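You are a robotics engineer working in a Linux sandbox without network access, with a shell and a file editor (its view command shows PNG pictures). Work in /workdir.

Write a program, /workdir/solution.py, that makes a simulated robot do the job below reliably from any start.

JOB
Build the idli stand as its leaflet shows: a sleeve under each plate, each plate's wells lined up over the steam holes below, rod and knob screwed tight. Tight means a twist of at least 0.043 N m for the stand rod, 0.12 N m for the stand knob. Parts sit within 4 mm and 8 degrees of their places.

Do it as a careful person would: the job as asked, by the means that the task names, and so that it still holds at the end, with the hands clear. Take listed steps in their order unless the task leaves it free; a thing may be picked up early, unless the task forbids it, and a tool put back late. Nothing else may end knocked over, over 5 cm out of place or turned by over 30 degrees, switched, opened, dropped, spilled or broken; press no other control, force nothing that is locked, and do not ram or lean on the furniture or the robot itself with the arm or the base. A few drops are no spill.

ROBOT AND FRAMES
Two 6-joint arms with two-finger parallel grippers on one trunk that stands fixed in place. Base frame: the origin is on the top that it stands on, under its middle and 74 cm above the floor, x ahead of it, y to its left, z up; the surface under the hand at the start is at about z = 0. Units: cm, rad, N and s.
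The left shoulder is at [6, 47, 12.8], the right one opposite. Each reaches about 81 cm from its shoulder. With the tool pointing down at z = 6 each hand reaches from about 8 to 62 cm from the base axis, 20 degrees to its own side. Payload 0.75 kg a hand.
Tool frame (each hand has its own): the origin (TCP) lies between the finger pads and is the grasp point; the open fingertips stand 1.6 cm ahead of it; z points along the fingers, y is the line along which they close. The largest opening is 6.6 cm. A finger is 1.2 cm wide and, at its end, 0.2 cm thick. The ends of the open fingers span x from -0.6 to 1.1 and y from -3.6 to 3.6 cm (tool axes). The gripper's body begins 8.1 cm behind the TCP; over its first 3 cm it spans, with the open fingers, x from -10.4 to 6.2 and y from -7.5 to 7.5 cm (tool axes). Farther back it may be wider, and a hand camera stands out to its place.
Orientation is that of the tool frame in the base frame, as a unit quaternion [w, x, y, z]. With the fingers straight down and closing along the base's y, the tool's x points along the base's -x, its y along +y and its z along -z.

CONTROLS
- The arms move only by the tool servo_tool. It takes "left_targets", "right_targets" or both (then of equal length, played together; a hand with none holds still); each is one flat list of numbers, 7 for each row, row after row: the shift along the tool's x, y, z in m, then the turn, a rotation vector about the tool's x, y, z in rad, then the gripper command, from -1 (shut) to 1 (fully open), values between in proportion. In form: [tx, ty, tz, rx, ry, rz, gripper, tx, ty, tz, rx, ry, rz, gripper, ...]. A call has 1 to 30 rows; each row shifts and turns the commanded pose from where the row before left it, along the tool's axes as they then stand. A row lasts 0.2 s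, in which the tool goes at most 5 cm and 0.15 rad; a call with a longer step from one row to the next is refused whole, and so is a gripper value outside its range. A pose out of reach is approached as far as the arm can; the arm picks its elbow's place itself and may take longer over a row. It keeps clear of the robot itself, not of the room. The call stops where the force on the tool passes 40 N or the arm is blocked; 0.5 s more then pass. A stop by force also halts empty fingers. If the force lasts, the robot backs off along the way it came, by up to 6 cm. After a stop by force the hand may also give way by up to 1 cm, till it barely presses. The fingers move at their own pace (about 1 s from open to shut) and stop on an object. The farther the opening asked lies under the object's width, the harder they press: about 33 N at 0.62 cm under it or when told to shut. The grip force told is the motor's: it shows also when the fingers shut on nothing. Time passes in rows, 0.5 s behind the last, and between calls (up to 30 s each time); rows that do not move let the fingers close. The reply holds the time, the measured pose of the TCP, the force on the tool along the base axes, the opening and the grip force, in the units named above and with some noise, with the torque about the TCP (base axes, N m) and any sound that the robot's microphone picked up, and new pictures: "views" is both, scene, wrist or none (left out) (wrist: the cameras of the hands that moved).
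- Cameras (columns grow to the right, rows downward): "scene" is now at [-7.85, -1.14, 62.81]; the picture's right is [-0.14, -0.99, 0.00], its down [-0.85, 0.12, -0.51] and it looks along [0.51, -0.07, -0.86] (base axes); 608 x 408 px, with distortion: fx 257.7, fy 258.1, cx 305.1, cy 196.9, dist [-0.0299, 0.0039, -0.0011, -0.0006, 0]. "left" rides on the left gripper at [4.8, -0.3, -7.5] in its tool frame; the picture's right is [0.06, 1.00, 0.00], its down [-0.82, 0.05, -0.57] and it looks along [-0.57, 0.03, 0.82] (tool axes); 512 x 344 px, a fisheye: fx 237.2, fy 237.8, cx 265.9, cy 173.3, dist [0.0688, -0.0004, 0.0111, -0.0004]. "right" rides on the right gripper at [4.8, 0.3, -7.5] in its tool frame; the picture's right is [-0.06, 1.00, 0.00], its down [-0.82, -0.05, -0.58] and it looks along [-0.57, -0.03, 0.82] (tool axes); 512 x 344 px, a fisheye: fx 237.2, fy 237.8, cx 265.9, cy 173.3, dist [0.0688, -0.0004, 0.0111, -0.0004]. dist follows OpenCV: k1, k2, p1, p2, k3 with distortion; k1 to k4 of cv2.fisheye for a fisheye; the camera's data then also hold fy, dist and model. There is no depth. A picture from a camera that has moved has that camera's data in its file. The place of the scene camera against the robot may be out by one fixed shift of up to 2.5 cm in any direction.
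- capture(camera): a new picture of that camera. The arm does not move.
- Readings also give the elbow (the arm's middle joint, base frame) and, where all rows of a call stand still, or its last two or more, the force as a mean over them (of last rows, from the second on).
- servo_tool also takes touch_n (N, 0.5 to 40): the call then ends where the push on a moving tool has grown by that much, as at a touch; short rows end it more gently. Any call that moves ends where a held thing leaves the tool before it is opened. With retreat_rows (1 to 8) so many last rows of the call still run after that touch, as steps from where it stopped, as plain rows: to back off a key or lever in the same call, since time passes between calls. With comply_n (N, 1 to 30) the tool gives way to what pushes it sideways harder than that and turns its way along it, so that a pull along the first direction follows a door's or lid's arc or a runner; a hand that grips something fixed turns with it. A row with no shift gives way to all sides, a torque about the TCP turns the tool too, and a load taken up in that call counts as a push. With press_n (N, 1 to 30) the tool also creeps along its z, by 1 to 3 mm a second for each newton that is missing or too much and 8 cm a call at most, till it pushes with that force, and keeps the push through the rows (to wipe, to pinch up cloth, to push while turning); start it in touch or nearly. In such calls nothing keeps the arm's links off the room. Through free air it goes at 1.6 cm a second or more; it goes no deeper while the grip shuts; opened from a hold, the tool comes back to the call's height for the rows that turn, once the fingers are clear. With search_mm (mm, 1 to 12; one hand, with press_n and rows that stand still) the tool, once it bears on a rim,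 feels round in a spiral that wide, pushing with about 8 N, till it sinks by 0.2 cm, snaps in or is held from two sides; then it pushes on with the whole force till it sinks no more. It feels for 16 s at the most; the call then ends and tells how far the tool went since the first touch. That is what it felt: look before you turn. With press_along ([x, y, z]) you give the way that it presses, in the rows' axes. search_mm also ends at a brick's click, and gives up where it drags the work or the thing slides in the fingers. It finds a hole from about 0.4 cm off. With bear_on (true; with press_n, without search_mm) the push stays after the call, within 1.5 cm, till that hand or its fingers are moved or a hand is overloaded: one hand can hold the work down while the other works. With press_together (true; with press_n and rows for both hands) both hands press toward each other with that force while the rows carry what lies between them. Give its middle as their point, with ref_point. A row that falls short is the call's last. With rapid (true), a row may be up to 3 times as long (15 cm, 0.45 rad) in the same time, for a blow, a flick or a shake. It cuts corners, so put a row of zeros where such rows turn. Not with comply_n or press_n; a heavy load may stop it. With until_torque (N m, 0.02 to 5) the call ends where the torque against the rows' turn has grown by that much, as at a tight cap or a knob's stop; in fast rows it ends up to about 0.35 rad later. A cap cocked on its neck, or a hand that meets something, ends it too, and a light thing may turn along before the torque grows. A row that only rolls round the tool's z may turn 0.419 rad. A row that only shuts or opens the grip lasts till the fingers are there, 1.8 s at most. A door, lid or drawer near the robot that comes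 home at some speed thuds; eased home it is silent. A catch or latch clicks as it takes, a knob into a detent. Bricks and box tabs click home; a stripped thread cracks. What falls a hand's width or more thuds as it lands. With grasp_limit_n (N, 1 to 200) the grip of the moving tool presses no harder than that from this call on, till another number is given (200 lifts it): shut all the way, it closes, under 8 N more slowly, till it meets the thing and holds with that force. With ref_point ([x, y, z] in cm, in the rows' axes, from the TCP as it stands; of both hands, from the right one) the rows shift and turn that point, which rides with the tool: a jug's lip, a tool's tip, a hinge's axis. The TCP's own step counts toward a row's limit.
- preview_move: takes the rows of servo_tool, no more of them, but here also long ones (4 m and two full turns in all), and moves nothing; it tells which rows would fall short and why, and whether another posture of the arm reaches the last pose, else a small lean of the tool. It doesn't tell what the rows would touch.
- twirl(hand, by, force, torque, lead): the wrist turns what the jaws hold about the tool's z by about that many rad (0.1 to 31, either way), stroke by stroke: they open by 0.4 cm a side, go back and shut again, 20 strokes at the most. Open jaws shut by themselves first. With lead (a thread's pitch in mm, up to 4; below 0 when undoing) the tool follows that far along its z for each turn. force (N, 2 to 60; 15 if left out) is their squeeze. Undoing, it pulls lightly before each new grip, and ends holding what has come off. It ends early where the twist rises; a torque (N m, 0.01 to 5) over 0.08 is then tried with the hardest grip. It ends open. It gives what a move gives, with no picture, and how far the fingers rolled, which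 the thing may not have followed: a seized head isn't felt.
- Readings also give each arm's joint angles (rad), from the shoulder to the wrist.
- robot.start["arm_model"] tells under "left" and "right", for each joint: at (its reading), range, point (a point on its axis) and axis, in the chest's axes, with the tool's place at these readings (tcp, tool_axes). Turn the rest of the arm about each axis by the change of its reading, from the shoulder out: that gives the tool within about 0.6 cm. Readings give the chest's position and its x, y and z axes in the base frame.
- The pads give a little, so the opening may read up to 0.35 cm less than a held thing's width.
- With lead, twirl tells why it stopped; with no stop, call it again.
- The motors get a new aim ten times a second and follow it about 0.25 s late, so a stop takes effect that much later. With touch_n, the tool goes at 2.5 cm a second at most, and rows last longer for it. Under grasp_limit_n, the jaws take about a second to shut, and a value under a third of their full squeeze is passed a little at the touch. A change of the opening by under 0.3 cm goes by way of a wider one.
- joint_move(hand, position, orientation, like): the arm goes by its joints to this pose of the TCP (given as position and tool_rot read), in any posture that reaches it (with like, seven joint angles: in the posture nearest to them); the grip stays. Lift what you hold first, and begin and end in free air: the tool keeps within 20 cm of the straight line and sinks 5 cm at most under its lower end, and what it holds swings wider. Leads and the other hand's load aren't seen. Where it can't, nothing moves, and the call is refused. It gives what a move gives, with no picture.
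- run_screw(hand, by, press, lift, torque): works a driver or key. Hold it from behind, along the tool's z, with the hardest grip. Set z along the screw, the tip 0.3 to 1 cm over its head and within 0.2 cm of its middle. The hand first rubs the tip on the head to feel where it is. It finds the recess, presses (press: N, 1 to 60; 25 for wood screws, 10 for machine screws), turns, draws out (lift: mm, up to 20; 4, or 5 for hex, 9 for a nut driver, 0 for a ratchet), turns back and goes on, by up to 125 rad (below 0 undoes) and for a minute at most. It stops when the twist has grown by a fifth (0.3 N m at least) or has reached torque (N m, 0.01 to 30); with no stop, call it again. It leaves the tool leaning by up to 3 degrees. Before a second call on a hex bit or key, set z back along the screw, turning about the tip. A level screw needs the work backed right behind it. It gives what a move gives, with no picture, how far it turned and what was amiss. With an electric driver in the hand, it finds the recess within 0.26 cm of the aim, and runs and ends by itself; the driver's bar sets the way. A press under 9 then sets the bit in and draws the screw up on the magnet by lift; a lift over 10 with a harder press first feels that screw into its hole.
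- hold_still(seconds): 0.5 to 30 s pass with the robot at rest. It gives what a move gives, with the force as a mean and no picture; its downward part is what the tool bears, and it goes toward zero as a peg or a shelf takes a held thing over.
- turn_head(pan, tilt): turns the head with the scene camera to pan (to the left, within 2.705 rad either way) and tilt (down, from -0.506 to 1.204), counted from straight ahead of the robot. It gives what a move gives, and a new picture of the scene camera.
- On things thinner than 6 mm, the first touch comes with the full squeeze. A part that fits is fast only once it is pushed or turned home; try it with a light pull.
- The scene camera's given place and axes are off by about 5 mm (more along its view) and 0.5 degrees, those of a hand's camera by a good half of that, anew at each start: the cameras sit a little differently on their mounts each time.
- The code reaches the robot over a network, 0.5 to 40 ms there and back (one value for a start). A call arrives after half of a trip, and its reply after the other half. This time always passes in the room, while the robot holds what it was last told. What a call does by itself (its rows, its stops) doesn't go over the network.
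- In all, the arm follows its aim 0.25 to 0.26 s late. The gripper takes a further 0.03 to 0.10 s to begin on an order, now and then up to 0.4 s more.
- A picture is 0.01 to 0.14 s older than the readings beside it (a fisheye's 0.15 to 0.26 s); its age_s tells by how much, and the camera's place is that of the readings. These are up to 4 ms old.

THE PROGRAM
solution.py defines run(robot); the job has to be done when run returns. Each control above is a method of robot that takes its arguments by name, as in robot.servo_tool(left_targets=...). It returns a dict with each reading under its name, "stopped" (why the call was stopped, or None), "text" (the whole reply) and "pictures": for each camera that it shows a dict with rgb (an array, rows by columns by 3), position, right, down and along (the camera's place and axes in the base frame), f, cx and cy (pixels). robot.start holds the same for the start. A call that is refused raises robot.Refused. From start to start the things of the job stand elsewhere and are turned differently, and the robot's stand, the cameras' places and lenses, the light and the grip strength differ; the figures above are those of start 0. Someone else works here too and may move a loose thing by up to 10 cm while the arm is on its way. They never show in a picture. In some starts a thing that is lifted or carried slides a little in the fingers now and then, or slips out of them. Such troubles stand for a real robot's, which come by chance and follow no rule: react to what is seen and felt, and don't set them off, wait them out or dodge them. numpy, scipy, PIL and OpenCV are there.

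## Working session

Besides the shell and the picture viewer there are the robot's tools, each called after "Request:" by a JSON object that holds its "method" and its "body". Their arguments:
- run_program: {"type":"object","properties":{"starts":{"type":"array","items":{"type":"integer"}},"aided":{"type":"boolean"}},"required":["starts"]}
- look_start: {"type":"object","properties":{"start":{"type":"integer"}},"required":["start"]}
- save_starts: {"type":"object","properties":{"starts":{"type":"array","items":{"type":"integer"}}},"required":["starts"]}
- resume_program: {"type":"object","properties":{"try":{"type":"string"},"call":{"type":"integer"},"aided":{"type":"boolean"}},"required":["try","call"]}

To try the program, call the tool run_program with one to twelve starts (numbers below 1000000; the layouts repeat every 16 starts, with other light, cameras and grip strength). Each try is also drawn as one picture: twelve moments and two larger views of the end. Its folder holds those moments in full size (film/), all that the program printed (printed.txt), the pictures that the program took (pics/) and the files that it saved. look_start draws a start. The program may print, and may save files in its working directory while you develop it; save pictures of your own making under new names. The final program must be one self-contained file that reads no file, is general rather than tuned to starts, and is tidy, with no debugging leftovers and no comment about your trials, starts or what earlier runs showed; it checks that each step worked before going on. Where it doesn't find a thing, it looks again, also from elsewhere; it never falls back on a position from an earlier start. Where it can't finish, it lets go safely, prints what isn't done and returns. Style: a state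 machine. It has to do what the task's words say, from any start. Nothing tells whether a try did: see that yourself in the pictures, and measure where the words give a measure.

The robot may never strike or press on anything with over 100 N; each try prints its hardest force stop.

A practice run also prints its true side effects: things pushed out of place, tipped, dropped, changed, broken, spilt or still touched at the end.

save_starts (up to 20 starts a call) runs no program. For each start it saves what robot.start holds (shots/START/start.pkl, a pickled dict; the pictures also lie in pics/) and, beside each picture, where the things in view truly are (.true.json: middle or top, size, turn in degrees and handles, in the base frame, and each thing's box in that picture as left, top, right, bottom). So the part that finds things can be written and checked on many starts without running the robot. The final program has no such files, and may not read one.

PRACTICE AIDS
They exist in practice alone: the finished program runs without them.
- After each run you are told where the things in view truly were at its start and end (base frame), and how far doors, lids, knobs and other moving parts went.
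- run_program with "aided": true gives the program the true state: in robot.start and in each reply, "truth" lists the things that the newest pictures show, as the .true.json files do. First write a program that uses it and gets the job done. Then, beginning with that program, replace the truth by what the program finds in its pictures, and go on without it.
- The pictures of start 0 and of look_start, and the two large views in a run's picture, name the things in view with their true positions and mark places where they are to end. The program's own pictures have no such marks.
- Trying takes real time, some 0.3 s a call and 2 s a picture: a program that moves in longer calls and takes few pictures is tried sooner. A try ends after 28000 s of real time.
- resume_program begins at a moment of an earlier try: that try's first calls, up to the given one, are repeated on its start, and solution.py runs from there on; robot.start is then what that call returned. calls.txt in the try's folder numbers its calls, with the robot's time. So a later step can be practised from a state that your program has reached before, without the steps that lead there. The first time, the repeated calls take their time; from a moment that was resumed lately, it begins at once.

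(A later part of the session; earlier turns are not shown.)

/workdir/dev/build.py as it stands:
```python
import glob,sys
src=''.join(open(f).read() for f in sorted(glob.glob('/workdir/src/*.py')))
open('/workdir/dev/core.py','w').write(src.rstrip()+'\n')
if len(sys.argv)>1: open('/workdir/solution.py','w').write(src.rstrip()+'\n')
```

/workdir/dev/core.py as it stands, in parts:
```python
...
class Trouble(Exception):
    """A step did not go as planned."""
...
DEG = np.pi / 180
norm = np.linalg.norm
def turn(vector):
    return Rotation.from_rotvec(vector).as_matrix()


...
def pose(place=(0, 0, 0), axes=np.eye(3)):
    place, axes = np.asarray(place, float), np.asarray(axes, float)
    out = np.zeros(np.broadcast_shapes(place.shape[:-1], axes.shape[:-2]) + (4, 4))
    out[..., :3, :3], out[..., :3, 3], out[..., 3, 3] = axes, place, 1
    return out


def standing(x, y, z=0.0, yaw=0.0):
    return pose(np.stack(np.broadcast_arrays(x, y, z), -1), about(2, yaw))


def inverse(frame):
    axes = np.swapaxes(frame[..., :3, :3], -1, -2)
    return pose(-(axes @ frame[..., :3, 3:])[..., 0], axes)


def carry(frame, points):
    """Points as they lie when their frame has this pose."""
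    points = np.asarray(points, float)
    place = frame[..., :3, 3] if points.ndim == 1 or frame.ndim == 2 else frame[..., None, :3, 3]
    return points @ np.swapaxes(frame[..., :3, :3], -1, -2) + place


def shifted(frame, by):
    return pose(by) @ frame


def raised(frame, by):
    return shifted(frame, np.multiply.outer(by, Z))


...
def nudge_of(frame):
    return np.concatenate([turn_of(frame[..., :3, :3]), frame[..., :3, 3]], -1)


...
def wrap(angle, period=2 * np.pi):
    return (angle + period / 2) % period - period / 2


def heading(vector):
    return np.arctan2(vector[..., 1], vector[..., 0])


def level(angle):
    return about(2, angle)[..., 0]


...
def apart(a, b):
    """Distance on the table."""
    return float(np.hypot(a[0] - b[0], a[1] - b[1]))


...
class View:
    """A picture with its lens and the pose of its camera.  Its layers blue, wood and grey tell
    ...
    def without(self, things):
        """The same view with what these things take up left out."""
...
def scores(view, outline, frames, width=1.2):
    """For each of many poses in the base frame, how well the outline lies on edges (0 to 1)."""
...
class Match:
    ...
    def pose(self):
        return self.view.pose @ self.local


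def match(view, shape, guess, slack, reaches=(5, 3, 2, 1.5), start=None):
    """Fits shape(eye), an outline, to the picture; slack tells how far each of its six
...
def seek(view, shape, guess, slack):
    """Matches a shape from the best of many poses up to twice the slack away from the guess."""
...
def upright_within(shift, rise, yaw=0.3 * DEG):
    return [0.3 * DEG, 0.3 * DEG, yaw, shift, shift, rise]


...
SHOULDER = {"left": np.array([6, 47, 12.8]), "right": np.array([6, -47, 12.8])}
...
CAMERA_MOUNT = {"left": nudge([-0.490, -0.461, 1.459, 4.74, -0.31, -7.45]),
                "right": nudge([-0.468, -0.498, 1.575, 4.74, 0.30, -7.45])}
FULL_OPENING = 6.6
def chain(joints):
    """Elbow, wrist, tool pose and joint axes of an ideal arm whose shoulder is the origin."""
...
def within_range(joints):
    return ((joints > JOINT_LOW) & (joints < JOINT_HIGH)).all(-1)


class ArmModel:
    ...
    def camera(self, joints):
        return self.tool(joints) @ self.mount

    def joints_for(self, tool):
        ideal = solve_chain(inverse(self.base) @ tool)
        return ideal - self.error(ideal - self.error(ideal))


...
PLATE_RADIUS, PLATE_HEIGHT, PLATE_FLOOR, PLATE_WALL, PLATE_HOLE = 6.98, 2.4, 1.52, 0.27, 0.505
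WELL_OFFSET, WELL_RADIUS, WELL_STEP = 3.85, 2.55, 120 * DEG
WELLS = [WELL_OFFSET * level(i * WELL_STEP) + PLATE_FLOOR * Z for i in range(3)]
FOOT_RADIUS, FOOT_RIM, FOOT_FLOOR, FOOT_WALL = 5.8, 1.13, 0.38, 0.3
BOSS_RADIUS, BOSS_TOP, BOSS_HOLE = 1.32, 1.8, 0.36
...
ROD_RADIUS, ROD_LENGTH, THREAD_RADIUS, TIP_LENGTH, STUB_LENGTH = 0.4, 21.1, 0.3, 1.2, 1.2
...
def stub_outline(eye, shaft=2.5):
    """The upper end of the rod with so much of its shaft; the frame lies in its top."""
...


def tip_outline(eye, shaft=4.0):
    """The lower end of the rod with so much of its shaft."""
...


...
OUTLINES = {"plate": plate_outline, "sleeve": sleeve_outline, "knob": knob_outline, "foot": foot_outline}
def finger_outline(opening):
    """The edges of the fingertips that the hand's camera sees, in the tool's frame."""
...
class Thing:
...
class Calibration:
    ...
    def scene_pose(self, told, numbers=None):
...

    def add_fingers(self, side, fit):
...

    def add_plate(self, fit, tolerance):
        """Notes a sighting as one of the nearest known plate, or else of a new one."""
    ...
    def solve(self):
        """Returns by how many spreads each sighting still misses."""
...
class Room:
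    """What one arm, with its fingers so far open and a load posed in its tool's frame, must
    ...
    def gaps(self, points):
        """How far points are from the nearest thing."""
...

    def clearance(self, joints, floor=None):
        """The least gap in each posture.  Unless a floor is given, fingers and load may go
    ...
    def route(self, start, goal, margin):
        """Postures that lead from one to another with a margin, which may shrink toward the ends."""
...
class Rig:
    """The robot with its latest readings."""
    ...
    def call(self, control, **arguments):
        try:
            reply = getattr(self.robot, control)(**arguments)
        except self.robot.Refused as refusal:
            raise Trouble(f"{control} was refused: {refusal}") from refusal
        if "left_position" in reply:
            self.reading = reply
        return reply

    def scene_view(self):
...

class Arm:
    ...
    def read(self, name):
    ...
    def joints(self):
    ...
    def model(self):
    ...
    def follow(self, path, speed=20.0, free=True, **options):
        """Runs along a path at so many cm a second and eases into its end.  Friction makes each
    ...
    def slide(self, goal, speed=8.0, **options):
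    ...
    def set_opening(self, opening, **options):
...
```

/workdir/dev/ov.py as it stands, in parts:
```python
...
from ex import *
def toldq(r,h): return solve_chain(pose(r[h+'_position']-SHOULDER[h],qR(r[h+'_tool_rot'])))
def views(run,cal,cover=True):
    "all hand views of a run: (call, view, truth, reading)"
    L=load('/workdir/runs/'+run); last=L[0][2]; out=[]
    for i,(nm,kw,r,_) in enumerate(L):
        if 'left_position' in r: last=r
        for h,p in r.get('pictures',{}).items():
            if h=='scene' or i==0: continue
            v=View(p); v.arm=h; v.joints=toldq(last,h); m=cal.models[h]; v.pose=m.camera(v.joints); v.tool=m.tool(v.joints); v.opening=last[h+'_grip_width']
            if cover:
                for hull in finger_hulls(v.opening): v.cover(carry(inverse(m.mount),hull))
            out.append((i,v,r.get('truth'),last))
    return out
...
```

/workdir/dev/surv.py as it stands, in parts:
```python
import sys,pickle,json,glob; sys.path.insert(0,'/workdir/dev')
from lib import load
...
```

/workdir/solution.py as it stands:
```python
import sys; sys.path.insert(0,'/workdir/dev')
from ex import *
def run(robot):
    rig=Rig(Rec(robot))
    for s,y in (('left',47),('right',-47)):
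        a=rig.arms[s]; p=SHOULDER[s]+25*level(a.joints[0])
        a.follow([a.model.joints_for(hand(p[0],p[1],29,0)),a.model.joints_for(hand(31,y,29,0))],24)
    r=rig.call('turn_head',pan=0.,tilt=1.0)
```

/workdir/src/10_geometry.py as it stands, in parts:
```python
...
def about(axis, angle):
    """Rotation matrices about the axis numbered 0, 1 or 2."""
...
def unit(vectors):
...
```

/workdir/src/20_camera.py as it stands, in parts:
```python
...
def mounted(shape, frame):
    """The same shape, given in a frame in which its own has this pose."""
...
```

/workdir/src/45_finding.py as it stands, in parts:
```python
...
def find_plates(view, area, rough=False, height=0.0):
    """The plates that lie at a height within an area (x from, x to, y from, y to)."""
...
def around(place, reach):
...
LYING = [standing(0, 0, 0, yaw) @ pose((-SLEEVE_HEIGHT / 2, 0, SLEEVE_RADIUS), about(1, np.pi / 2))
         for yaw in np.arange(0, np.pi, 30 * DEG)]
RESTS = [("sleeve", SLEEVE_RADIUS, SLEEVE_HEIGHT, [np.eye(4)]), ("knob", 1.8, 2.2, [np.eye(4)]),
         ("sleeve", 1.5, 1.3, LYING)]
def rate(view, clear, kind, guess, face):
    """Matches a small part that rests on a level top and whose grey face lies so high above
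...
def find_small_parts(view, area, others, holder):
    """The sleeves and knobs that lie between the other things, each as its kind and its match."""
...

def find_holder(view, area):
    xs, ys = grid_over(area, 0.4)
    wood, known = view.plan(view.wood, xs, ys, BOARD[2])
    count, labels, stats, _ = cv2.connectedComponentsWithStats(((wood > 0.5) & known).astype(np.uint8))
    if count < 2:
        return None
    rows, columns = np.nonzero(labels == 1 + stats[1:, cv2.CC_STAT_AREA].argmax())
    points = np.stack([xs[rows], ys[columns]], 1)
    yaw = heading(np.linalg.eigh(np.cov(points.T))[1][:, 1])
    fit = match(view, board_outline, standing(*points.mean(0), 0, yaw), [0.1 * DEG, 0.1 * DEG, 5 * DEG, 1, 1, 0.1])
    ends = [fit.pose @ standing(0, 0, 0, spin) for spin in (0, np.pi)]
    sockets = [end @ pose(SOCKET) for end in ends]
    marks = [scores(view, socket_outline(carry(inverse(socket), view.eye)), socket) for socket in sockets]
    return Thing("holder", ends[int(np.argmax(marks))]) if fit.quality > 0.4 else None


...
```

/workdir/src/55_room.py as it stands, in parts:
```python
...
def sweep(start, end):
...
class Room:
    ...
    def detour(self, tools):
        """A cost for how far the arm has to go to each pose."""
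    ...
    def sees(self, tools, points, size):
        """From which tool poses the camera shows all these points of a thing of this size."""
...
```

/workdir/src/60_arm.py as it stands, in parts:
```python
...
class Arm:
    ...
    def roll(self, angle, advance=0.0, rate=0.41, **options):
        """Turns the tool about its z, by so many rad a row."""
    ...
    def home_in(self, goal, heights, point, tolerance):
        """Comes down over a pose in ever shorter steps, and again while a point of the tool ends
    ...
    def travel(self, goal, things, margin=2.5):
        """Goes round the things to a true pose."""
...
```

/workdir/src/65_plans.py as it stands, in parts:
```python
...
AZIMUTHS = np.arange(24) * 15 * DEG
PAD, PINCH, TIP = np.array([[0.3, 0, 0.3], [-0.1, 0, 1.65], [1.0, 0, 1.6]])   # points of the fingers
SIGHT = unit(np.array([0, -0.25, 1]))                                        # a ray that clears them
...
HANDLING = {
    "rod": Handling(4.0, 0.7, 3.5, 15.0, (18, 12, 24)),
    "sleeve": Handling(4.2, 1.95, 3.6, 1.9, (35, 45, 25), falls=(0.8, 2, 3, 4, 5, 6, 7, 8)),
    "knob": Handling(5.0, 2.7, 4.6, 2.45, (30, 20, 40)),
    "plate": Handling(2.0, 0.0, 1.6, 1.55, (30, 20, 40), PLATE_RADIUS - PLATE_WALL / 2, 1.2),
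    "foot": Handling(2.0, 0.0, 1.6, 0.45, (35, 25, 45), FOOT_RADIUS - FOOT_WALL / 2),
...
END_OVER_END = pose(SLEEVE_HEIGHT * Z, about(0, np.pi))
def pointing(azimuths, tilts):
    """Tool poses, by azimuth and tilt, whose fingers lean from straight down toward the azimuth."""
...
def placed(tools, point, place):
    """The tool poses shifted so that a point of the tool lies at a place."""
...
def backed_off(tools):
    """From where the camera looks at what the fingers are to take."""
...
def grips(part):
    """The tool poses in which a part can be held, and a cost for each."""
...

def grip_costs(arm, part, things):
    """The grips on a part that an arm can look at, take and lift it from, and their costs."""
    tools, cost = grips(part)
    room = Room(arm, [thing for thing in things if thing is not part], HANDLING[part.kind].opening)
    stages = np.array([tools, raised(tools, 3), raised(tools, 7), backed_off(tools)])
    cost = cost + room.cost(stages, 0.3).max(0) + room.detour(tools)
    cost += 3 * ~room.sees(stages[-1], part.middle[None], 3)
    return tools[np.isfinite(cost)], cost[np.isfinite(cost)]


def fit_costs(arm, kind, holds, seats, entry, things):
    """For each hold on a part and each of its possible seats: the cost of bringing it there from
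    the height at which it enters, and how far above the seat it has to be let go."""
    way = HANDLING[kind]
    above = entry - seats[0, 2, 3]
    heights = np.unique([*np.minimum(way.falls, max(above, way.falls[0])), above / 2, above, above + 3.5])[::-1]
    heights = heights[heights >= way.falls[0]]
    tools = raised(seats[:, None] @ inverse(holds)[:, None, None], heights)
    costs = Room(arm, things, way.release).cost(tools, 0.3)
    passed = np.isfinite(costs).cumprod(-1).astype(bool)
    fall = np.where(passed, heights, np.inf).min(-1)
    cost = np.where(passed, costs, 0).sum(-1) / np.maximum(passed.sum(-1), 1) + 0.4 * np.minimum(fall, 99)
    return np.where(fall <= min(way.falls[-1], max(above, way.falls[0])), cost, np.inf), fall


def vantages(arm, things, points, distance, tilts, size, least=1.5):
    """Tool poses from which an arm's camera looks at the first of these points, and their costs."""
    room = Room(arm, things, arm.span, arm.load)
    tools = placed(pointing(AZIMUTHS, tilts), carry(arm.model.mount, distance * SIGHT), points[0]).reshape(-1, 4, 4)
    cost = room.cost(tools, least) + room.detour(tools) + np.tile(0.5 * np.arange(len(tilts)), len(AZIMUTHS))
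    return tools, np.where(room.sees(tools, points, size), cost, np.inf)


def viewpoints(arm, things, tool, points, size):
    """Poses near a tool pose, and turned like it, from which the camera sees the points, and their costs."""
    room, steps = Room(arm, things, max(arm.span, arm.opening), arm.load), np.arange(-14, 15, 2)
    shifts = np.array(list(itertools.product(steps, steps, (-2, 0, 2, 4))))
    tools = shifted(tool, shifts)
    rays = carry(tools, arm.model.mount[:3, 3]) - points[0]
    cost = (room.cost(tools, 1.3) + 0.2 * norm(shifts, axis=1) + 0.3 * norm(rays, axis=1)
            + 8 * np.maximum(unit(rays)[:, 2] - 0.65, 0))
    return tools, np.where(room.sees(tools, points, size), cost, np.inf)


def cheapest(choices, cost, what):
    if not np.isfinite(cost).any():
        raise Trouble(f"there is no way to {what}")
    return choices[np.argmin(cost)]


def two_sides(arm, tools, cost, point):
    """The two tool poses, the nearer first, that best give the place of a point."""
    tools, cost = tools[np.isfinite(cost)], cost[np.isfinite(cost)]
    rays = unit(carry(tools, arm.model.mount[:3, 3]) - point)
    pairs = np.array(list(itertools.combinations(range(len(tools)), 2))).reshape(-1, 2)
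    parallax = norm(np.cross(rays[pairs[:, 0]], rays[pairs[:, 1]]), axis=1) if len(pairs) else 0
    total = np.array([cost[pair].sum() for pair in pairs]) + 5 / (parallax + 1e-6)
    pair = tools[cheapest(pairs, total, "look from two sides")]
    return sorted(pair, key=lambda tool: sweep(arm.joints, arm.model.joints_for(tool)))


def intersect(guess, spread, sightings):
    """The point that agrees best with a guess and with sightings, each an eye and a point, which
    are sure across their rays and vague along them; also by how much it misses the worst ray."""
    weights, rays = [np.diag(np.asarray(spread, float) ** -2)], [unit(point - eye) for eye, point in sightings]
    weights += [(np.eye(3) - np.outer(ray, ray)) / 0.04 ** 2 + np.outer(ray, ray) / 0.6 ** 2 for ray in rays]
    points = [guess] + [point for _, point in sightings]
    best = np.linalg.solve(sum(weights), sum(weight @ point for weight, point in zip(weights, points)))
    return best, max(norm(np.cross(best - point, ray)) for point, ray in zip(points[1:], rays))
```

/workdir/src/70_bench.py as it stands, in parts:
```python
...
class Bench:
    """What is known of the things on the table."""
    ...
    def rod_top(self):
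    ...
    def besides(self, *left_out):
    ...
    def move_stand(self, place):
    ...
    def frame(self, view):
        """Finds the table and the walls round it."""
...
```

```bash
cd /workdir && cat > src/75_skills.py <<'E'


# ------------------------------------------------------------------------------------- skills

PARKING = {side: placed(pointing(0, [0])[0], 0 * Z, (31, 0.94 * at[1], 29)) for side, at in SHOULDER.items()}
STUB_POINTS = np.array([[0, 0, -0.3], [0, 0, 0.6], [0, 0, -1.8], [0.7, 0, -0.5], [-0.7, 0, -0.5],
                        [0, 0.7, -0.5], [0, -0.7, -0.5]])
PITCH, STROKE = 0.1, 5.4     # of the threads; the angle through which the wrist turns in one go


class Hand:
    """What one arm and its camera do among the things of the bench."""

    def __init__(self, arm, bench):
        self.arm, self.bench = arm, bench

    def go(self, tool, margin=2.5):
        self.arm.travel(tool, self.bench.things, margin)

    def park(self, margin=2.5):
        if not self.arm.load:
            self.arm.span = FULL_OPENING
        self.go(PARKING[self.arm.side], margin)

    def withdraw(self, distance):
        """Draws the fingers back along their length, as far as the arm can."""
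        tools = self.arm.tool @ pose(np.multiply.outer([-1, -0.7, -0.4], distance * Z))
        for tool in tools[within_range(self.arm.model.joints_for(tools))][:1]:
            self.arm.slide(tool, 10)

    def let_go(self, kind):
        self.arm.load = None
        self.arm.set_opening(HANDLING[kind].release)
        self.withdraw(9 if kind == "rod" else 6)

    @property
    def held(self):
        """The load with its pose on the bench."""
        return Thing(self.arm.load.kind, self.arm.tool @ self.arm.load.pose)

    def look(self):
        """Takes a picture and measures the load in it; returns it with the load left out."""
        arm, load = self.arm, self.arm.load
        view = arm.view()
        if not load:
            return view
        way = HANDLING[load.kind]
        shape = (lambda eye: tip_outline(eye, 10)) if load.kind == "rod" else OUTLINES[load.kind]
        slack = [2.5 * DEG, 3 * DEG, 3 * DEG, 0.3, 0.2, 0.3] if way.rim else [DEG, 3 * DEG, DEG, 0.25, 0.05, 0.25]
        fit = seek(view, mounted(shape, load.pose), arm.tool, slack)
        if fit.quality > (0.5 if way.rim else 0.3):
            load.pose = inverse(arm.tool) @ fit.pose @ load.pose
        elif way.rim:
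            arm.load = None
        if not arm.load or abs(arm.opening - way.width) > 0.45:
            arm.load = None
            raise Trouble(f"the {load.kind} is not in the fingers")
        return view.without([self.held])

    def views_of(self, points, distance, tilts, size):
        """Pictures of some points, each from a new side."""
        tools, cost = vantages(self.arm, self.bench.things, points, distance, tilts, size)
        while np.isfinite(cost).any():
            tool = tools[cost.argmin()]
            self.go(tool)
            yield self.look()
            cost = np.where(norm(tools[:, :3, 1] - tool[:3, 1], axis=1) < 0.7, np.inf, cost)

    def pinpoint(self, tool, shape, place, size=1.5):
        """The place of a shape, measured from two sides with the tool turned as it will be at work."""
        points, sightings = place + STUB_POINTS * size / 1.5, []
        for viewpoint in two_sides(self.arm, *viewpoints(self.arm, self.bench.things, tool, points, size), place):
            self.go(viewpoint)
            view = self.look()
            fit = seek(view, shape, pose(sightings[0][1] if sightings else place), upright_within(0.45, 0.25))
            if fit.quality < 0.35 or fit.shown < 0.5:
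                raise Trouble("the top of the rod is not where it was")
            sightings.append((view.eye, fit.pose[:3, 3]))
        place, miss = intersect(place, (1, 1, 0.5), sightings)
        if miss > 0.12:
            raise Trouble("two views of the top of the rod disagree")
        return place

    def find_rod_top(self, tool):
        """Measures the top of the rod that stands in the foot, and so the place of the stand."""
        bench = self.bench
        below = bench.stack[-1] if len(bench.stack) > 1 else bench.foot
        shaft = np.clip(bench.rod_top[2] - STUB_LENGTH - below.place[2] - 2.9, 0, 2.5)
        top = self.pinpoint(tool, lambda eye: stub_outline(eye, shaft), bench.rod_top)
        bench.move_stand(top)
        return top

    def inspect(self, part, near):
        """Finds a part anew in a picture, from near by or from farther off."""
        view, bench = self.look(), self.bench
        others, fit = bench.besides(part, bench.holder), None
        if HANDLING[part.kind].rim:
            slack = upright_within(0.3 if near else 0.7, 0.3, 3 * DEG if part.kind == "plate" else 0.3 * DEG)
            hiding = [thing for thing in others if thing.kind == "rod"]
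            fit = seek(view.without(hiding), OUTLINES[part.kind], part.pose, slack)
            fit = fit if fit.quality > 0.45 and fit.shown > 0.3 else None
        elif near:
            face = next(height for kind, _, height, _ in RESTS if kind == part.kind)
            mark, _, fit = rate(view, view.without(others), part.kind, part.pose, face)
            fit = fit if mark > 0.35 else None
        else:
            fits = [fit for kind, fit in find_small_parts(view, around(part.middle, 7), others, bench.holder)
                    if kind == part.kind and apart(carry(fit.pose, 1.5 * Z), part.middle) < 2.5]
            fit = fits[0] if fits else None
        if not fit:
            raise Trouble(f"the {part.kind} is not where it was")
        part.pose = fit.pose

    def take_hold(self, part, grip):
        """Looks at a part, comes down round it and shuts the fingers on it."""
        arm, way = self.arm, HANDLING[part.kind]
        arm.span = way.opening
        if part.kind == "rod":
            top = carry(part.pose, ROD_LENGTH * Z)
            part.pose = shifted(part.pose, self.pinpoint(raised(grip, 9), stub_outline, top) - top)
            self.go(backed_off(same_grip(part, grip)))
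        else:
            self.go(backed_off(grip))
            self.inspect(part, near=False)
            arm.slide(raised(same_grip(part, grip), 3), 10)
            self.inspect(part, near=True)
        grip = same_grip(part, grip)
        arm.home_in(grip, (3, 1.2, 0)[part.kind != "rod":], PAD, 0.25)
        hold = inverse(arm.tool) @ part.pose
        hold[1, 3] = (inverse(grip) @ part.pose)[1, 3]
        arm.set_opening(0)
        if abs(arm.opening - way.width) > 0.45:
            raise Trouble(f"the fingers did not close on the {part.kind}")
        return hold

    def upright_over(self, place):
        """The tool pose, with the wrist's last joint half way, that points straight down at a place."""
        return placed(pointing(heading(place - SHOULDER[self.arm.side]), [0])[..., 0, :, :], 0 * Z, place)

    def stroke(self, kind, force, angle=STROKE, **options):
        """Takes a new grip on a screw and turns it in; tells whether its torque ended the turn."""
        arm, width = self.arm, HANDLING[kind].width
        arm.set_opening(width + 1.2)
        arm.roll(-STROKE / 2 - arm.joints[5])
        arm.set_opening(0, force)
        if abs(arm.opening - width) > 0.45:
            raise Trouble(f"the fingers did not close on the {kind}")
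        return arm.roll(angle, PITCH * angle / (2 * np.pi), **options)
E
python3 - <<'E'
p='/workdir/src/65_plans.py'; s=open(p).read()
s=s.replace('''def grip_costs(''','''def same_grip(part, grip):
    """The grip on a part, as it lies now, that is most like an earlier one."""
    tools, _ = grips(part)
    return tools[norm(nudge_of(inverse(grip) @ tools) * [30, 30, 30, 1, 1, 1], axis=1).argmin()]


def grip_costs(''')
open(p,'w').write(s)
E
cat > src/80_job.py <<'E'


# -------------------------------------------------------------------------- the state machine

class Job:
    """Each state is a method that does one step, checks it and returns the next state."""

    def __init__(self, robot):
        self.rig, self.bench = Rig(robot), Bench()
        self.hands = [Hand(arm, self.bench) for arm in self.rig.arms]
        self.hand = self.hands[0]       # the hand at work
        self.part = self.grip = None    # what it is to take, and how
        self.seat = self.fall = None    # where its load is to go, and from how high
        self.top = None                 # the top of the rod as that hand has measured it
        self.twist = 0.0                # by how much the top plate is turned off its place
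        self.tight = []
        self.misses = self.troubles = 0

    @property
    def helper(self):
        return next(hand for hand in self.hands if hand is not self.hand)

    def run(self, state):
        while state:
            try:
                state = state()
            except Trouble as trouble:
                print(f"{state.__name__}: {trouble}")
                self.troubles += 1
                state = self.recover if self.troubles < 12 else None

    # Getting to know the robot and the table.

    def clear_view(self):
        """Measures the fingers in their cameras and swings both arms up and aside."""
        for arm in self.rig.arms:
            self.rig.calibration.add_fingers(arm.side, find_fingers(self.rig.robot.start["pictures"][arm.side], arm))
            waist = arm.joints[0]
            drawn_in = placed(pointing(0, [0])[0], 0 * Z, (SHOULDER[arm.side] + 25 * level(waist)) * (1, 1, 0) + 29 * Z)
            arm.follow(arm.model.joints_for(np.array([drawn_in, PARKING[arm.side]])), 23)
        self.rig.call("turn_head", pan=0.0, tilt=1.0)
        return self.map_table

    def map_table(self):
        calibration, view = self.rig.calibration, self.rig.scene_view()
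        for fit in find_plates(view, (-5, 70, -75, 65), rough=True):
            calibration.add_plate(fit, 5)
        if len(calibration.marks) < 3:
            raise Trouble("too few plates are in sight")
        calibration.solve()
        view.pose = calibration.scene_pose(view.told)
        self.bench.frame(view)
        self.bench.survey(view)
        return self.calibrate

    def calibrate(self):
        """Each arm looks at the plates on its side in six postures."""
        calibration = self.rig.calibration
        postures = [(-50, 10, 20), (40, 25, 28), (50, 0, 20), (-40, 20, 28), (-30, 25, 21), (60, 5, 25)]
        for hand in self.hands:
            shoulder = SHOULDER[hand.arm.side]
            plates = sorted(calibration.marks, key=lambda mark: apart(mark, shoulder))[:3]
            for index, (aside, tilt, distance) in enumerate(postures):
                point = np.array([*plates[index // 2][:2], PLATE_FLOOR])
                tools, cost = vantages(hand.arm, self.bench.things, point[None], distance, [tilt], 8, least=4)
                cost += 8 * abs(wrap(AZIMUTHS - heading(point - shoulder) - aside * DEG))
                if np.isfinite(cost).any():
                    hand.go(tools[cost.argmin()], margin=5)
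                    view = hand.look()
                    for fit in find_plates(view, around(view.eye, 35), rough=True):
                        calibration.add_plate(fit, 7)
                    misses = calibration.solve()
            hand.park()
        if np.median(misses) > 5:
            raise Trouble("the pictures of the plates do not agree")
        self.bench.loose, self.bench.leaflet = [], None
        return self.survey

    def survey(self):
        for hand in (self.hand, self.helper):
            hand.park()
        view = self.rig.scene_view()
        self.bench.frame(view)
        self.bench.survey(view)
        return self.choose

    def choose(self):
        """Settles on the next step."""
        stack = self.bench.stack
        if not self.bench.foot:
            return self.search
        if self.hand.arm.load:
            return self.bring_rod if self.hand.arm.load.kind == "rod" else self.aim
        if stack and "rod" not in self.tight:
            return self.hold_foot
        if len(stack) == len(ORDER):
            return self.finish if "knob" in self.tight else self.screw_knob
        return self.plan if any(part.kind == ORDER[len(stack)] for part in self.bench.loose) else self.search

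    def search(self):
        raise Trouble("no search yet")

    # Taking a part.

    def seats(self):
        """The poses in which the next part may come to rest, and the height at which it enters."""
        bench = self.bench
        kind, yaws = ORDER[len(bench.stack)], AZIMUTHS
        if kind == "plate" and bench.plates:
            yaws = heading(bench.plates[-1].pose[:, 0]) - self.twist + WELL_STEP * (np.arange(3) + 0.5)
        entry = BOSS_TOP if kind == "rod" else bench.rod_top[2] - HANDLING[kind].mouth
        return standing(*bench.foot.place[:2], SEATS[len(bench.stack)], yaws), entry

    def plan(self):
        """Chooses the next part, the arm and the grip, such that the part can then be fitted."""
        bench, options = self.bench, []

        def reluctance(part):
            return 0.12 * apart(part.place, bench.foot.place) + 4 * part.failures + 5 * part.upright

        parts = sorted((part for part in bench.loose if part.kind == ORDER[len(bench.stack)]), key=reluctance)
        for rank, part in enumerate(parts):
            for hand in self.hands if rank < 2 or not options else ():
                tools, cost = grip_costs(hand.arm, part, bench.things)
                tools, cost = tools[cost.argsort()[:40]], np.sort(cost)[:40]
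                holds = ways_up(part, inverse(tools) @ part.pose)
                others = [thing for thing in bench.things if thing is not part]
                fitting, _ = fit_costs(hand.arm, part.kind, holds.reshape(-1, 4, 4), *self.seats(), others)
                cost = cost + fitting.min(1).reshape(holds.shape[:2]).min(0) + reluctance(part)
                options += [(price, hand, part, tool) for price, tool in zip(cost, tools) if np.isfinite(price)]
        if not options:
            raise Trouble(f"no {parts[0].kind} can be taken and fitted")
        _, self.hand, self.part, self.grip = min(options, key=lambda option: option[0])
        return self.pick

    def pick(self):
        hand, part = self.hand, self.part
        part.failures += 1
        hold = hand.take_hold(part, self.grip)
        self.bench.loose.remove(part)
        self.bench.rod_in_holder &= part.kind != "rod"
        hand.arm.load, self.misses = Thing(part.kind, hold), 0
        hand.arm.slide(raised(hand.arm.tool, 7), 10)
        hand.look()
        return self.choose

    def choose_seat(self):
        """Settles how the load is to go on; returns the tool's pose as it enters."""
        arm, (seats, entry) = self.hand.arm, self.seats()
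        holds = ways_up(self.part, arm.load.pose)
        cost, falls = fit_costs(arm, arm.load.kind, holds, seats, entry, self.bench.things)
        way, spin = cheapest(list(np.ndindex(cost.shape)), cost, f"fit the {arm.load.kind}")
        arm.load.pose, self.seat, self.fall = holds[way], seats[spin], falls[way, spin]
        return raised(self.seat, entry - self.seat[2, 3]) @ inverse(arm.load.pose)

    # The rod.

    def sight_tip(self, view):
        """A sighting of the rod's tip, relative to the foot in the same picture."""
        foot, rod = self.bench.foot, self.hand.held
        fit = seek(view.without([rod]), foot_outline, foot.pose, upright_within(0.5, 0.3))
        if fit.quality < 0.45:
            raise Trouble("the foot is not where it was")
        view.pose = shifted(view.pose, foot.place - fit.pose[:3, 3])
        fit = seek(view, tip_outline, rod.pose, upright_within(0.4, 0.3))
        if fit.quality < 0.35:
            raise Trouble("the tip of the rod is not where it should be")
        return view.eye, fit.pose[:3, 3]

    def bring_rod(self):
        """Holds the rod over the foot, where the other hand measures its tip from two sides."""
        hand, arm = self.hand, self.hand.arm
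        hand.go(raised(self.choose_seat(), 4))
        hand.look()
        arm.slide(raised(self.seat, 2.2) @ inverse(arm.load.pose))
        boss = self.bench.foot.place + np.array([[0, 0, 2.5], [0, 0, 6], [0, 0, 0]])
        views = itertools.islice(self.helper.views_of(boss, 17, (25, 38, 12), 3), 2)
        sightings = [self.sight_tip(view) for view in views]
        if len(sightings) < 2:
            raise Trouble("there is no way to see the tip of the rod")
        tip, miss = intersect(hand.held.place, (1, 1, 0.5), sightings)
        if miss > 0.12:
            raise Trouble("two views of the tip of the rod disagree")
        arm.load.pose[:3, 3] = carry(inverse(arm.tool), tip)
        return self.insert_rod

    def insert_rod(self):
        hand, arm = self.hand, self.hand.arm
        entering = raised(self.seat, BOSS_TOP - self.seat[2, 3]) @ inverse(arm.load.pose)
        arm.home_in(raised(entering, 0.4), (2.2, 0.9, 0), arm.load.place, 0.08)
        self.sight_tip(self.helper.look())
        arm.slide(raised(entering, -0.9), 3, free=False)
        self.sight_tip(self.helper.look())
        if hand.held.place[2] > BOSS_TOP - 0.35:
            arm.slide(raised(entering, 2))
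            self.misses += 1
            if self.misses > 5:
                raise Trouble("the rod does not go into the foot")
            return self.bring_rod
        arm.slide(raised(arm.tool, 0.05), 3, free=False)
        self.bench.stack.append(Thing("rod", standing(*self.seat[:3, 3])))
        hand.let_go("rod")
        return self.survey

    def hold_foot(self):
        """One hand holds the foot, and draws it a little way if the other cannot stand upright over it."""
        bench, foot, options = self.bench, self.bench.foot, []
        shifts = np.vstack([0 * Z] + [length * level(AZIMUTHS) for length in (1.5, 2.5, 3.3, 4, 6, 9, 12)])
        lengths, others = norm(shifts, axis=1), [thing for thing in bench.things if thing not in (foot, *bench.stack)]
        for hand in self.hands:
            room = Room(hand.arm, others, FULL_OPENING)
            clear = room.gaps(foot.place + np.linspace(0.3 * shifts, shifts, 8)).min(0) > FOOT_RADIUS + 0.4
            cost = room.cost(hand.upright_over(foot.place + shifts + 27 * Z)) + 0.4 * lengths + 10 * (lengths > 4.2)
            options += [(price, hand, shift) for price, shift in zip(np.where(clear | (lengths == 0), cost, np.inf), shifts)]
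        _, self.hand, shift = cheapest(options, [option[0] for option in options], "turn the rod")
        helper, turning = self.helper, Thing("turning hand", shifted(foot.pose, shift))
        tools, cost = grip_costs(helper.arm, foot, bench.things + [turning])
        cost += Room(helper.arm, others + [turning], 2).cost(shifted(tools, shift), 0.3)
        helper.take_hold(foot, cheapest(tools, cost, "hold the foot"))
        if shift.any():
            helper.arm.slide(shifted(helper.arm.tool, shift), 4, free=False)
        bench.move_stand(foot.place + shift)
        foot.pose = standing(*foot.place[:2])
        return self.screw_rod

    def screw_rod(self):
        hand, arm, rod = self.hand, self.hand.arm, self.bench.stack[0]
        arm.span = HANDLING["rod"].opening
        top = hand.find_rod_top(hand.upright_over(self.bench.rod_top + 4 * Z))
        grip = hand.upright_over(top - 2.0 * Z)
        hand.go(raised(grip, 4.5))
        arm.home_in(grip, (2.5, 1, 0), 0 * Z, 0.1)
        for _ in range(6):
            hand.stroke("rod", 15)
        if not any(hand.stroke("rod", 200, rate=0.1, until_torque=0.06) for _ in range(5)):
            raise Trouble("the rod does not get tight")
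        hand.stroke("rod", 200, 1.0, rate=0.1)
        arm.set_opening(HANDLING["rod"].release)
        arm.roll(-arm.joints[5])
        hand.withdraw(5)
        self.helper.let_go("foot")
        rod.pose[2, 3] = SEATS[0] - SCREWED_IN
        self.top = hand.find_rod_top(hand.upright_over(self.bench.rod_top + 4 * Z))
        self.tight.append("rod")
        return self.survey

    # Sleeves, plates and knob.

    def aim(self):
        self.top = self.hand.find_rod_top(raised(self.choose_seat(), 3.5))
        self.seat = shifted(self.seat, self.top - self.bench.rod_top)
        self.seat[:2, 3] = self.top[:2]
        return self.thread

    def tool_at(self, depth):
        """The tool's pose when the rod's top is so far inside the hole of the load."""
        load = self.hand.arm.load
        return pose(self.top - (HANDLING[load.kind].mouth + depth) * Z, self.seat[:3, :3]) @ inverse(load.pose)

    def thread(self):
        """Brings the hole of the load over the top of the rod and on to it."""
        hand, arm = self.hand, self.hand.arm
        mouth = HANDLING[arm.load.kind].mouth * Z
        hand.go(self.tool_at(-3.3))
        for _ in range(3):
            arm.home_in(self.tool_at(-0.5), (2.4, 1.0, 0), carry(arm.load.pose, mouth), 0.1)
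            hand.look()
            if apart(carry(hand.held.pose, mouth), self.top) < 0.16:
                break
        for push in (0.9, 1.4):
            arm.slide(self.tool_at(push), 3, free=False)
            hand.look()
            if (self.top - carry(hand.held.pose, mouth))[2] > 0.5:
                return self.lower
        arm.slide(raised(arm.tool, 3.5))
        self.misses += 1
        if self.misses > 5:
            raise Trouble(f"the {arm.load.kind} does not go on the rod")
        return self.aim

    def lower(self):
        hand, arm = self.hand, self.hand.arm
        kind = arm.load.kind
        goal = raised(self.seat, self.fall) @ inverse(arm.load.pose)
        start = (arm.tool - goal)[2, 3]
        for height in (start - 1.5, 1.2, 0.0):
            if 0 <= height < (arm.tool - goal)[2, 3] - 0.2:
                arm.slide(raised(goal, height), 4 if height else 3, free=False) if height == start - 1.5 else \
                    arm.slide(raised(goal, height), 7, free=False)
        if (arm.tool - goal)[2, 3] > 0.25:
            arm.slide(goal, 3, free=False)
        self.bench.stack.append(Thing(kind, standing(*self.top[:2], SEATS[len(self.bench.stack)], heading(self.seat[:, 0]))))
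        hand.let_go(kind)
        return self.check

    def check(self):
        """Looks whether the part sits in its place."""
        bench, part = self.bench, self.bench.stack[-1]
        plate = part.kind == "plate"
        points = part.place + (np.array([PLATE_FLOOR * Z, *WELLS]) if plate else np.array([[0, 0, 2.4], [0, 0, 0.5]]))
        self.hand.arm.span = FULL_OPENING
        for view in itertools.islice(self.hand.views_of(points, *((19, (12, 25, 0), 4) if plate else (15, (25, 38, 12), 3))), 1):
            fit = seek(view.without(bench.stack[:1]) if plate else view, OUTLINES[part.kind], part.pose,
                       upright_within(0.3, 0.3, (4 if plate else 0.3) * DEG))
            if plate and fit.quality > 0.5:
                if len(bench.plates) > 1:
                    self.twist += wrap(heading(fit.pose[:, 0]) - heading(bench.plates[-2].pose[:, 0]) - WELL_STEP / 2, WELL_STEP)
                part.pose = standing(*part.place, heading(fit.pose[:, 0]))
        return self.survey

    def screw_knob(self):
        return None

    def finish(self):
        return None

    def recover(self):
        for hand in (self.hand, self.helper):
            arm = hand.arm
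            if arm.load:
                arm.slide(raised(arm.tool, 2))
            elif Room(arm, self.bench.things, arm.opening).clearance(arm.joints) < 1.5:
                arm.set_opening(min(arm.opening + 1.6, FULL_OPENING))
                hand.withdraw(6)
        return self.survey


def run(robot):
    job = Job(robot)
    job.run(job.clear_view)
E
python3 - <<'E'
p='/workdir/src/65_plans.py'; s=open(p).read()
s=s.replace('''def fit_costs(''','''def ways_up(part, holds):
    """The holds, and for a sleeve that was found lying also the same holds with its ends swapped."""
    return np.array([holds, holds @ END_OVER_END] if part.kind == "sleeve" and not part.upright else [holds])


def fit_costs(''')
open(p,'w').write(s)
p='/workdir/src/45_finding.py'; s=open(p).read()
s=s.replace('''def find_holder(''','''def find_fingers(picture, arm):
    """The pose of the tool in its camera."""
    view, outline = View(picture), finger_outline(arm.opening)
    view.pose = CAMERA_MOUNT[arm.side]
    guesses = pose(list(itertools.product(np.linspace(-0.8, 0.8, 11), repeat=3)))
    return match(view, lambda eye: outline, guesses[scores(view, outline, guesses, 2).argmax()], [0.005] * 3 + [0.5] * 3)


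def find_holder(''')
open(p,'w').write(s)
E
cat > dev/tplan.py <<'E'
"""offline: kinematic dry run of the planning on the surveyed layouts"""
import sys,time; sys.path.insert(0,'/workdir/dev')
from surv import *
import core
class FakeRobot:
    Refused=RuntimeError
    def __init__(s,r): s.start=dict(r)
def setarm(arm,T):
    q=arm.model.joints_for(T); assert np.isfinite(q).all(); t=chain(q)[2]; r=arm.rig.reading
    r[arm.side+'_position']=t[:3,3]+SHOULDER[arm.side]; r[arm.side+'_tool_rot']=np.roll(Rotation.from_matrix(t[:3,:3]).as_quat(),1); r[arm.side+'_grip_width']=arm.span
def trav(h,T,log):
    a=h.arm; t=time.time(); q=a.model.joints_for(T)
    try:
        w=Room(a,h.bench.things,a.span,a.load).route(q,2.5); log.append(f'{len(w)}'+('!%.1f'%(time.time()-t) if time.time()-t>1 else ''))
    except Trouble: log.append('NOWAY')
    setarm(a,T)
def desc(T): 
    z=T[:3,2]; y=T[:3,1]; return f'az{heading(np.cross(y,Z))/DEG:.0f} t{np.arccos(-z[2])/DEG:.0f}'
def dry(s,verbose):
    r,v,T=survey(s); job=Job(FakeRobot(r)); b=job.bench; b.frame(v); b.survey(v)
    for h in job.hands: setarm(h.arm,PARKING[h.arm.side])
    out=[f'L{s}',str(len(b.loose))]; t0=time.time()
    for k,kind in enumerate(ORDER):
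        log=[]
        try:
            if not any(p.kind==kind for p in b.loose): b.loose.append(Thing('sleeve',pose(np.array([t['centre'] for t in T if 'spacer' in t['name'] and t['centre'][2]<1.2][0])*[1,1,0])@LYING[0]))
            job.plan(); h=job.hand; a=h.arm; p=job.part; a.span=HANDLING[kind].opening
            if kind=='rod': two_sides(a,*viewpoints(a,b.things,raised(job.grip,9),carry(p.pose,ROD_LENGTH*Z)+STUB_POINTS,1.5),carry(p.pose,ROD_LENGTH*Z))
            trav(h,backed_off(job.grip),log); b.loose.remove(p); a.load=Thing(kind,inverse(job.grip)@p.pose); a.span=HANDLING[kind].width; setarm(a,raised(job.grip,7))
            E=job.choose_seat()
            if kind=='rod':
                trav(h,raised(E,4),log); setarm(a,raised(E,1.6)); boss=b.foot.place+np.array([[0,0,2.5],[0,0,6],[0,0,0]])
                tl,c=vantages(job.helper.arm,b.things,boss,17,(25,38,12),3); log.append(f'obs{np.isfinite(c).sum()}')
            else:
                V=two_sides(a,*viewpoints(a,b.things,raised(E,3.5),b.rod_top+STUB_POINTS,1.5),b.rod_top)
                for x in V: trav(h,x,log)
                log.append(str([(x[:3,3]-raised(E,3.5)[:3,3]).round().astype(int).tolist() for x in V]).replace(' ','')); trav(h,raised(E,3.3),log)
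            setarm(a,raised(job.seat,job.fall)@inverse(a.load.pose)@pose(-6*Z)); a.load=None; a.span=6.6
            b.stack.append(Thing(kind,job.seat.copy()))
            if kind=='rod': b.stack[0].pose[2,3]=.6
            else:
                pl=kind=='plate'; pts=job.seat[:3,3]+(np.array([PLATE_FLOOR*Z,*WELLS]) if pl else np.array([[0,0,2.4],[0,0,.5]]))
                tl,c=vantages(a,b.things,pts,*((19,(12,25,0),4) if pl else (15,(25,38,12),3))); log.append(f'chk{np.isfinite(c).sum()}')
            trav(h,PARKING[a.side],log)
            line=f'{kind[0]}{a.side[0].upper()} {desc(job.grip)}>{desc(E)} f{job.fall:.1f} '+' '.join(log)
            if verbose or 'NOWAY' in line or '!' in line or 'chk0' in line: print('  ',k,line)
            out.append(f'{kind[0]}{a.side[0].upper()}'+(f'{job.fall:.0f}' if job.fall>1 else ''))
        except Trouble as e:
            print('  ',k,kind,'TROUBLE',e,log); break
    print(' '.join(out),'%.0fs'%(time.time()-t0),flush=True)
for s in sys.argv[2:]: dry(int(s),sys.argv[1]=='v')
E
python3 dev/build.py && OMP_NUM_THREADS=1 python3 dev/tplan.py v 0
```

```text
   0 rL az-45 t18>az-59 t18 f0.0 1 1 obs0 2
   1 sR az105 t35>az60 t35 f8.0 1 1 2 [[6,-2,-2],[-4,4,-2]] 1 chk11 1
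   2 pL az-90 t30>az-75 t30 f0.0 1 2 1 [[-6,-2,2],[-14,-6,-2]] 2 chk39 1
   3 sR az45 t35>az60 t35 f5.0 1 1 2 [[-4,4,-2],[6,-2,-2]] 1 chk20 1
   4 pR az105 t30>az38 t30 f0.0 1 2 1 [[-4,6,0],[-14,8,-2]] 2 chk18 1
   5 sR az135 t35>az60 t35 f2.0 1 2 2 [[6,-2,-2],[-4,4,-2]] 1 chk28 1
   6 pL az-90 t30>az-28 t30 f0.0 1 2 1 [[-6,-6,0],[-4,-14,-2]] 2 chk56 1
   7 sL az-45 t35>az-75 t35 f0.8 2 1 2 [[-6,-4,-2],[6,0,-2]] 1 chk54 1
   8 pL az-45 t30>az-57 t30 f0.0 1 2 1 [[-8,-2,0],[-10,-10,-2]] 2 chk50 1
   9 sL az-90 t35>az-60 t35 f0.8 1 1 2 [[6,2,-2],[-4,-4,-2]] 1 chk47 1
   10 pR az-30 t30>az42 t30 f0.0 1 2 1 [[-14,8,-2],[-4,6,0]] 2 chk8 1
   11 sR az75 t35>az60 t35 f0.8 1 2 2 [[6,-2,-2],[-4,4,-2]] 1 chk14 1
   12 plate TROUBLE there is no way to look from two sides ['1']
L0 14 rL sR8 pL sR5 pR sR2 pL sL pL sL pR sR 5s
```

```bash
cd /workdir && cat > /tmp/d1.py <<'E'
import sys; sys.argv=['x','q']
exec(open('/workdir/dev/tplan.py').read())
import core
ov=core.vantages
def vant(arm,things,points,distance,tilts,size,least=1.5):
    room = Room(arm, things, arm.span, arm.load)
    tools = placed(pointing(AZIMUTHS, tilts), carry(arm.model.mount, distance * SIGHT), points[0]).reshape(-1, 4, 4)
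    if distance==17:
        q=arm.model.joints_for(tools); ok=within_range(q); print('reach',ok.sum(),'clear',room.clearance(q[ok]),'sees',room.sees(tools,points,size)[ok]*1,[room.sees(tools,points[i:i+1],size)[ok].sum() for i in range(3)])
    return ov(arm,things,points,distance,tilts,size,least)
vantages=vant
ovp=core.viewpoints
def vp(arm,things,tool,points,size):
    t,c=ovp(arm,things,tool,points,size); room=Room(arm,things,arm.span,arm.load)
    print('vp',np.isfinite(c).sum(),np.isfinite(room.cost(t,1.3)).sum(),room.sees(t,points,size).sum(),room.sees(t,points[:1],size).sum()); return t,c
viewpoints=vp
dry(0,False)
E
OMP_NUM_THREADS=1 python3 /tmp/d1.py
```

```text
vp 313 577 249 312
reach 32 clear [-5.64 -3.64 -6.37 -5.24 -3.24 -5.87 -4.97 -2.61 -5.28 -4.65 -1.86 -5.41 -4.3  -1.09 -6.1  -3.96 -0.34 -6.32 -3.64  0.35 -5.8  -3.53  0.95 -5.05 -3.53  1.23 -4.78 -3.53
  1.07 -5.07 -5.71 -3.71] sees [1 1 1 1 1 1 1 1 1 1 1 1 1 1 1 1 1 1 1 1 1 1 1 1 1 1 1 1 1 1 1 1] [np.int64(32), np.int64(32), np.int64(32)]
vp 244 535 245 299
vp 68 731 70 90
vp 244 535 245 299
vp 37 519 104 123
vp 244 535 245 299
vp 98 822 99 122
vp 275 856 276 332
vp 81 793 82 95
vp 244 864 245 299
vp 45 516 96 122
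vp 244 535 245 299
vp 0 486 72 98
   12 plate TROUBLE there is no way to look from two sides ['1']
L0 14 rL sR8 pL sR5 pR sR2 pL sL pL sL pR sR 6s
```

```bash
cd /workdir && python3 - <<'E'
p='/workdir/src/65_plans.py'; s=open(p).read()
old=s[s.index("def vantages("):s.index("def cheapest(")]
new='''def vantages(arm, things, points, distance, tilts, size, least=1.5):
    """Tool poses from which an arm's camera looks at the first of these points, and their costs."""
    room, turned = Room(arm, things, arm.span, arm.load), pointing(AZIMUTHS, tilts)
    tools = np.array([placed(turned, carry(arm.model.mount, (distance + 3 * step) * SIGHT), points[0])
                      for step in range(3)])
    cost = room.cost(tools, least) + room.detour(tools) + 0.5 * np.arange(len(tilts)) + np.arange(3)[:, None, None]
    return tools.reshape(-1, 4, 4), np.where(room.sees(tools, points, size), cost, np.inf).ravel()


def viewpoints(arm, things, tool, points, size):
    """Poses near a tool pose, and turned much like it, from which the camera sees the points, and their costs."""
    room, steps = Room(arm, things, max(arm.span, arm.opening), arm.load), np.arange(-14, 15, 2)
    moves = np.array(list(itertools.product(steps, steps, (-2, 1, 4), (0, -20, 20, -40, 40))))
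    tools = pose(tool[:3, 3] + moves[:, :3], about(2, moves[:, 3] * DEG) @ tool[:3, :3])
    shown = room.sees(tools, points, size)
    tools, moves = tools[shown], moves[shown]
    rays = carry(tools, arm.model.mount[:3, 3]) - points[0]
    return tools, (room.cost(tools, 1.3) + 0.2 * norm(moves[:, :3], axis=1) + 0.06 * abs(moves[:, 3])
                   + 0.3 * norm(rays, axis=1) + 8 * np.maximum(unit(rays)[:, 2] - 0.65, 0))


'''
s=s.replace(old,new)
old=s[s.index("def two_sides("):s.index("def intersect(")]
new='''def two_sides(arm, tools, cost, point):
    """The two tool poses, the nearer first, that best give the place of a point."""
    rays = unit(carry(tools, arm.model.mount[:3, 3]) - point)
    total = cost[:, None] + cost + 5 / np.sqrt(np.maximum(1 - (rays @ rays.T) ** 2, 1e-9))
    if not (total < 100).any():
        raise Trouble("there is no way to look from two sides")
    pair = tools[list(np.unravel_index(total.argmin(), total.shape))]
    return sorted(pair, key=lambda tool: sweep(arm.joints, arm.model.joints_for(tool)))


'''
s=s.replace(old,new); open(p,'w').write(s)
p='/workdir/src/80_job.py'; s=open(p).read()
s=s.replace("views_of(boss, 17, (25, 38, 12), 3)","views_of(boss, 17, (38, 48, 25), 3)")
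s=s.replace("cost += 8 * abs(wrap(AZIMUTHS - heading(point - shoulder) - aside * DEG))","cost += 8 * abs(wrap(heading(tools[:, :3, 1]) - heading(point - shoulder) - (90 + aside) * DEG))")
open(p,'w').write(s)
E
sed -i 's/17,(25,38,12),3/17,(38,48,25),3/; s/log.append(str(\[(x\[:3,3\]-raised(E,3.5)\[:3,3\]).round().astype(int).tolist() for x in V\])/log.append(str([np.r_[x[:3,3]-raised(E,3.5)[:3,3],turn_of(x[:3,:3]@E[:3,:3].T)[2]\/DEG].round().astype(int).tolist() for x in V])/' dev/tplan.py
python3 dev/build.py && (OMP_NUM_THREADS=1 python3 dev/tplan.py v 0 > /tmp/a.txt; OMP_NUM_THREADS=1 python3 dev/tplan.py q 1 2 3 4 5 6 7 >> /tmp/a.txt & OMP_NUM_THREADS=1 python3 dev/tplan.py q 8 9 10 11 12 13 14 15 > /tmp/b.txt; wait; cat /tmp/a.txt /tmp/b.txt)
```

```text
   0 rL az-45 t18>az-59 t18 f0.0 1 1 obs26 2
   1 sR az105 t35>az60 t35 f8.0 1 1 2 [[6,-2,-2,0],[-4,4,-2,0]] 1 chk61 1
   2 pL az-90 t30>az-75 t30 f0.0 1 2 1 [[-10,-2,-2,0],[-8,-10,-2,40]] 2 chk149 1
   3 sR az45 t35>az60 t35 f5.0 1 1 2 [[-4,4,-2,0],[6,-2,-2,0]] 1 chk76 1
   4 pR az105 t30>az38 t30 f0.0 1 2 2 [[-4,4,1,40],[-8,8,-2,0]] 2 chk53 1
   5 sR az135 t35>az60 t35 f2.0 1 2 2 [[6,-2,-2,0],[-4,4,-2,0]] 1 chk80 1
   6 pL az-90 t30>az-28 t30 f0.0 1 2 1 [[-6,-2,1,-40],[-4,-14,-2,0]] 2 chk149 1
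   7 sL az-45 t35>az-75 t35 f0.8 2 1 2 [[-6,-4,-2,0],[6,0,-2,0]] 1 chk140 1
   8 pL az-45 t30>az-57 t30 f0.0 1 2 2 [[-6,0,1,-40],[-10,-10,-2,0]] 2 chk127 1
   9 sL az-90 t35>az-60 t35 f0.8 1 1 2 [[6,2,-2,0],[-4,-4,-2,0]] 1 chk127 1
   10 pR az-30 t30>az42 t30 f0.0 1 2 2 [[-6,0,1,40],[-8,8,-2,0]] 2 chk21 1
   11 sR az75 t35>az60 t35 f0.8 1 2 2 [[6,-2,-2,0],[-4,4,-2,0]] 1 chk42 1
   12 pR az-90 t30>az120 t30 f0.0 1 1 1 [[4,2,4,-40],[12,0,-2,-20]] 2 chk18 1
   13 kR az150 t30>az60 t30 f0.0 1 2 2 [[8,-6,-2,0],[-6,0,1,0]] 1 chk36 1
L0 14 rL sR8 pL sR5 pR sR2 pL sL pL sL pR sR pR kR 6s
L1 13 rR sR8 pL sL5 pR sR2 pL sR pR sL pR sR pL kR 7s
L2 14 rL sR pL sR5 pR sL2 pL sL pL sR pR sR pR kR 6s
L3 14 rR sR8 pR sR5 pL sL2 pR sR pL sR pR sR pL kR 9s
L4 14 rL sL8 pL sL5 pR sR2 pL sR pL sR pR sR pR kR 7s
L5 14 rR sR8 pL sR5 pR sR2 pL sR pL sL pR sR pR kR 6s
L6 14 rR sR8 pL sR5 pR sL2 pL sL pR sR pL sL pR kR 7s
L7 14 rL sR8 pL sL5 pR sL2 pL sR pL sL pR sL pR kR 7s
L8 14 rR sR8 pL sR5 pR sR2 pL sL pL sR pR sR pR kR 7s
   8 plate TROUBLE no plate can be taken and fitted []
L9 13 rR sR8 pR sR5 pR sR2 pR sL 6s
L10 14 rL sR8 pL sR5 pR sR2 pR sR pL sL pR sL pL kL 8s
L11 14 rL sL8 pR sR5 pL sR2 pR sL pL sR pR sR pL kR 6s
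L12 14 rL sL8 pL sL5 pR sL2 pL sR pR sL pL sL pR kR 7s
L13 14 rR sR8 pL sR5 pR sR2 pL sL pL sR pR sL pR kR 8s
   11 sleeve TROUBLE no sleeve can be taken and fitted []
L14 14 rR sR8 pL sR5 pR sR2 pL sL pL sR pR 6s
L15 14 rR sR8 pL sL5 pR sL2 pR sL pL sL pL sR pR kR 6s
```

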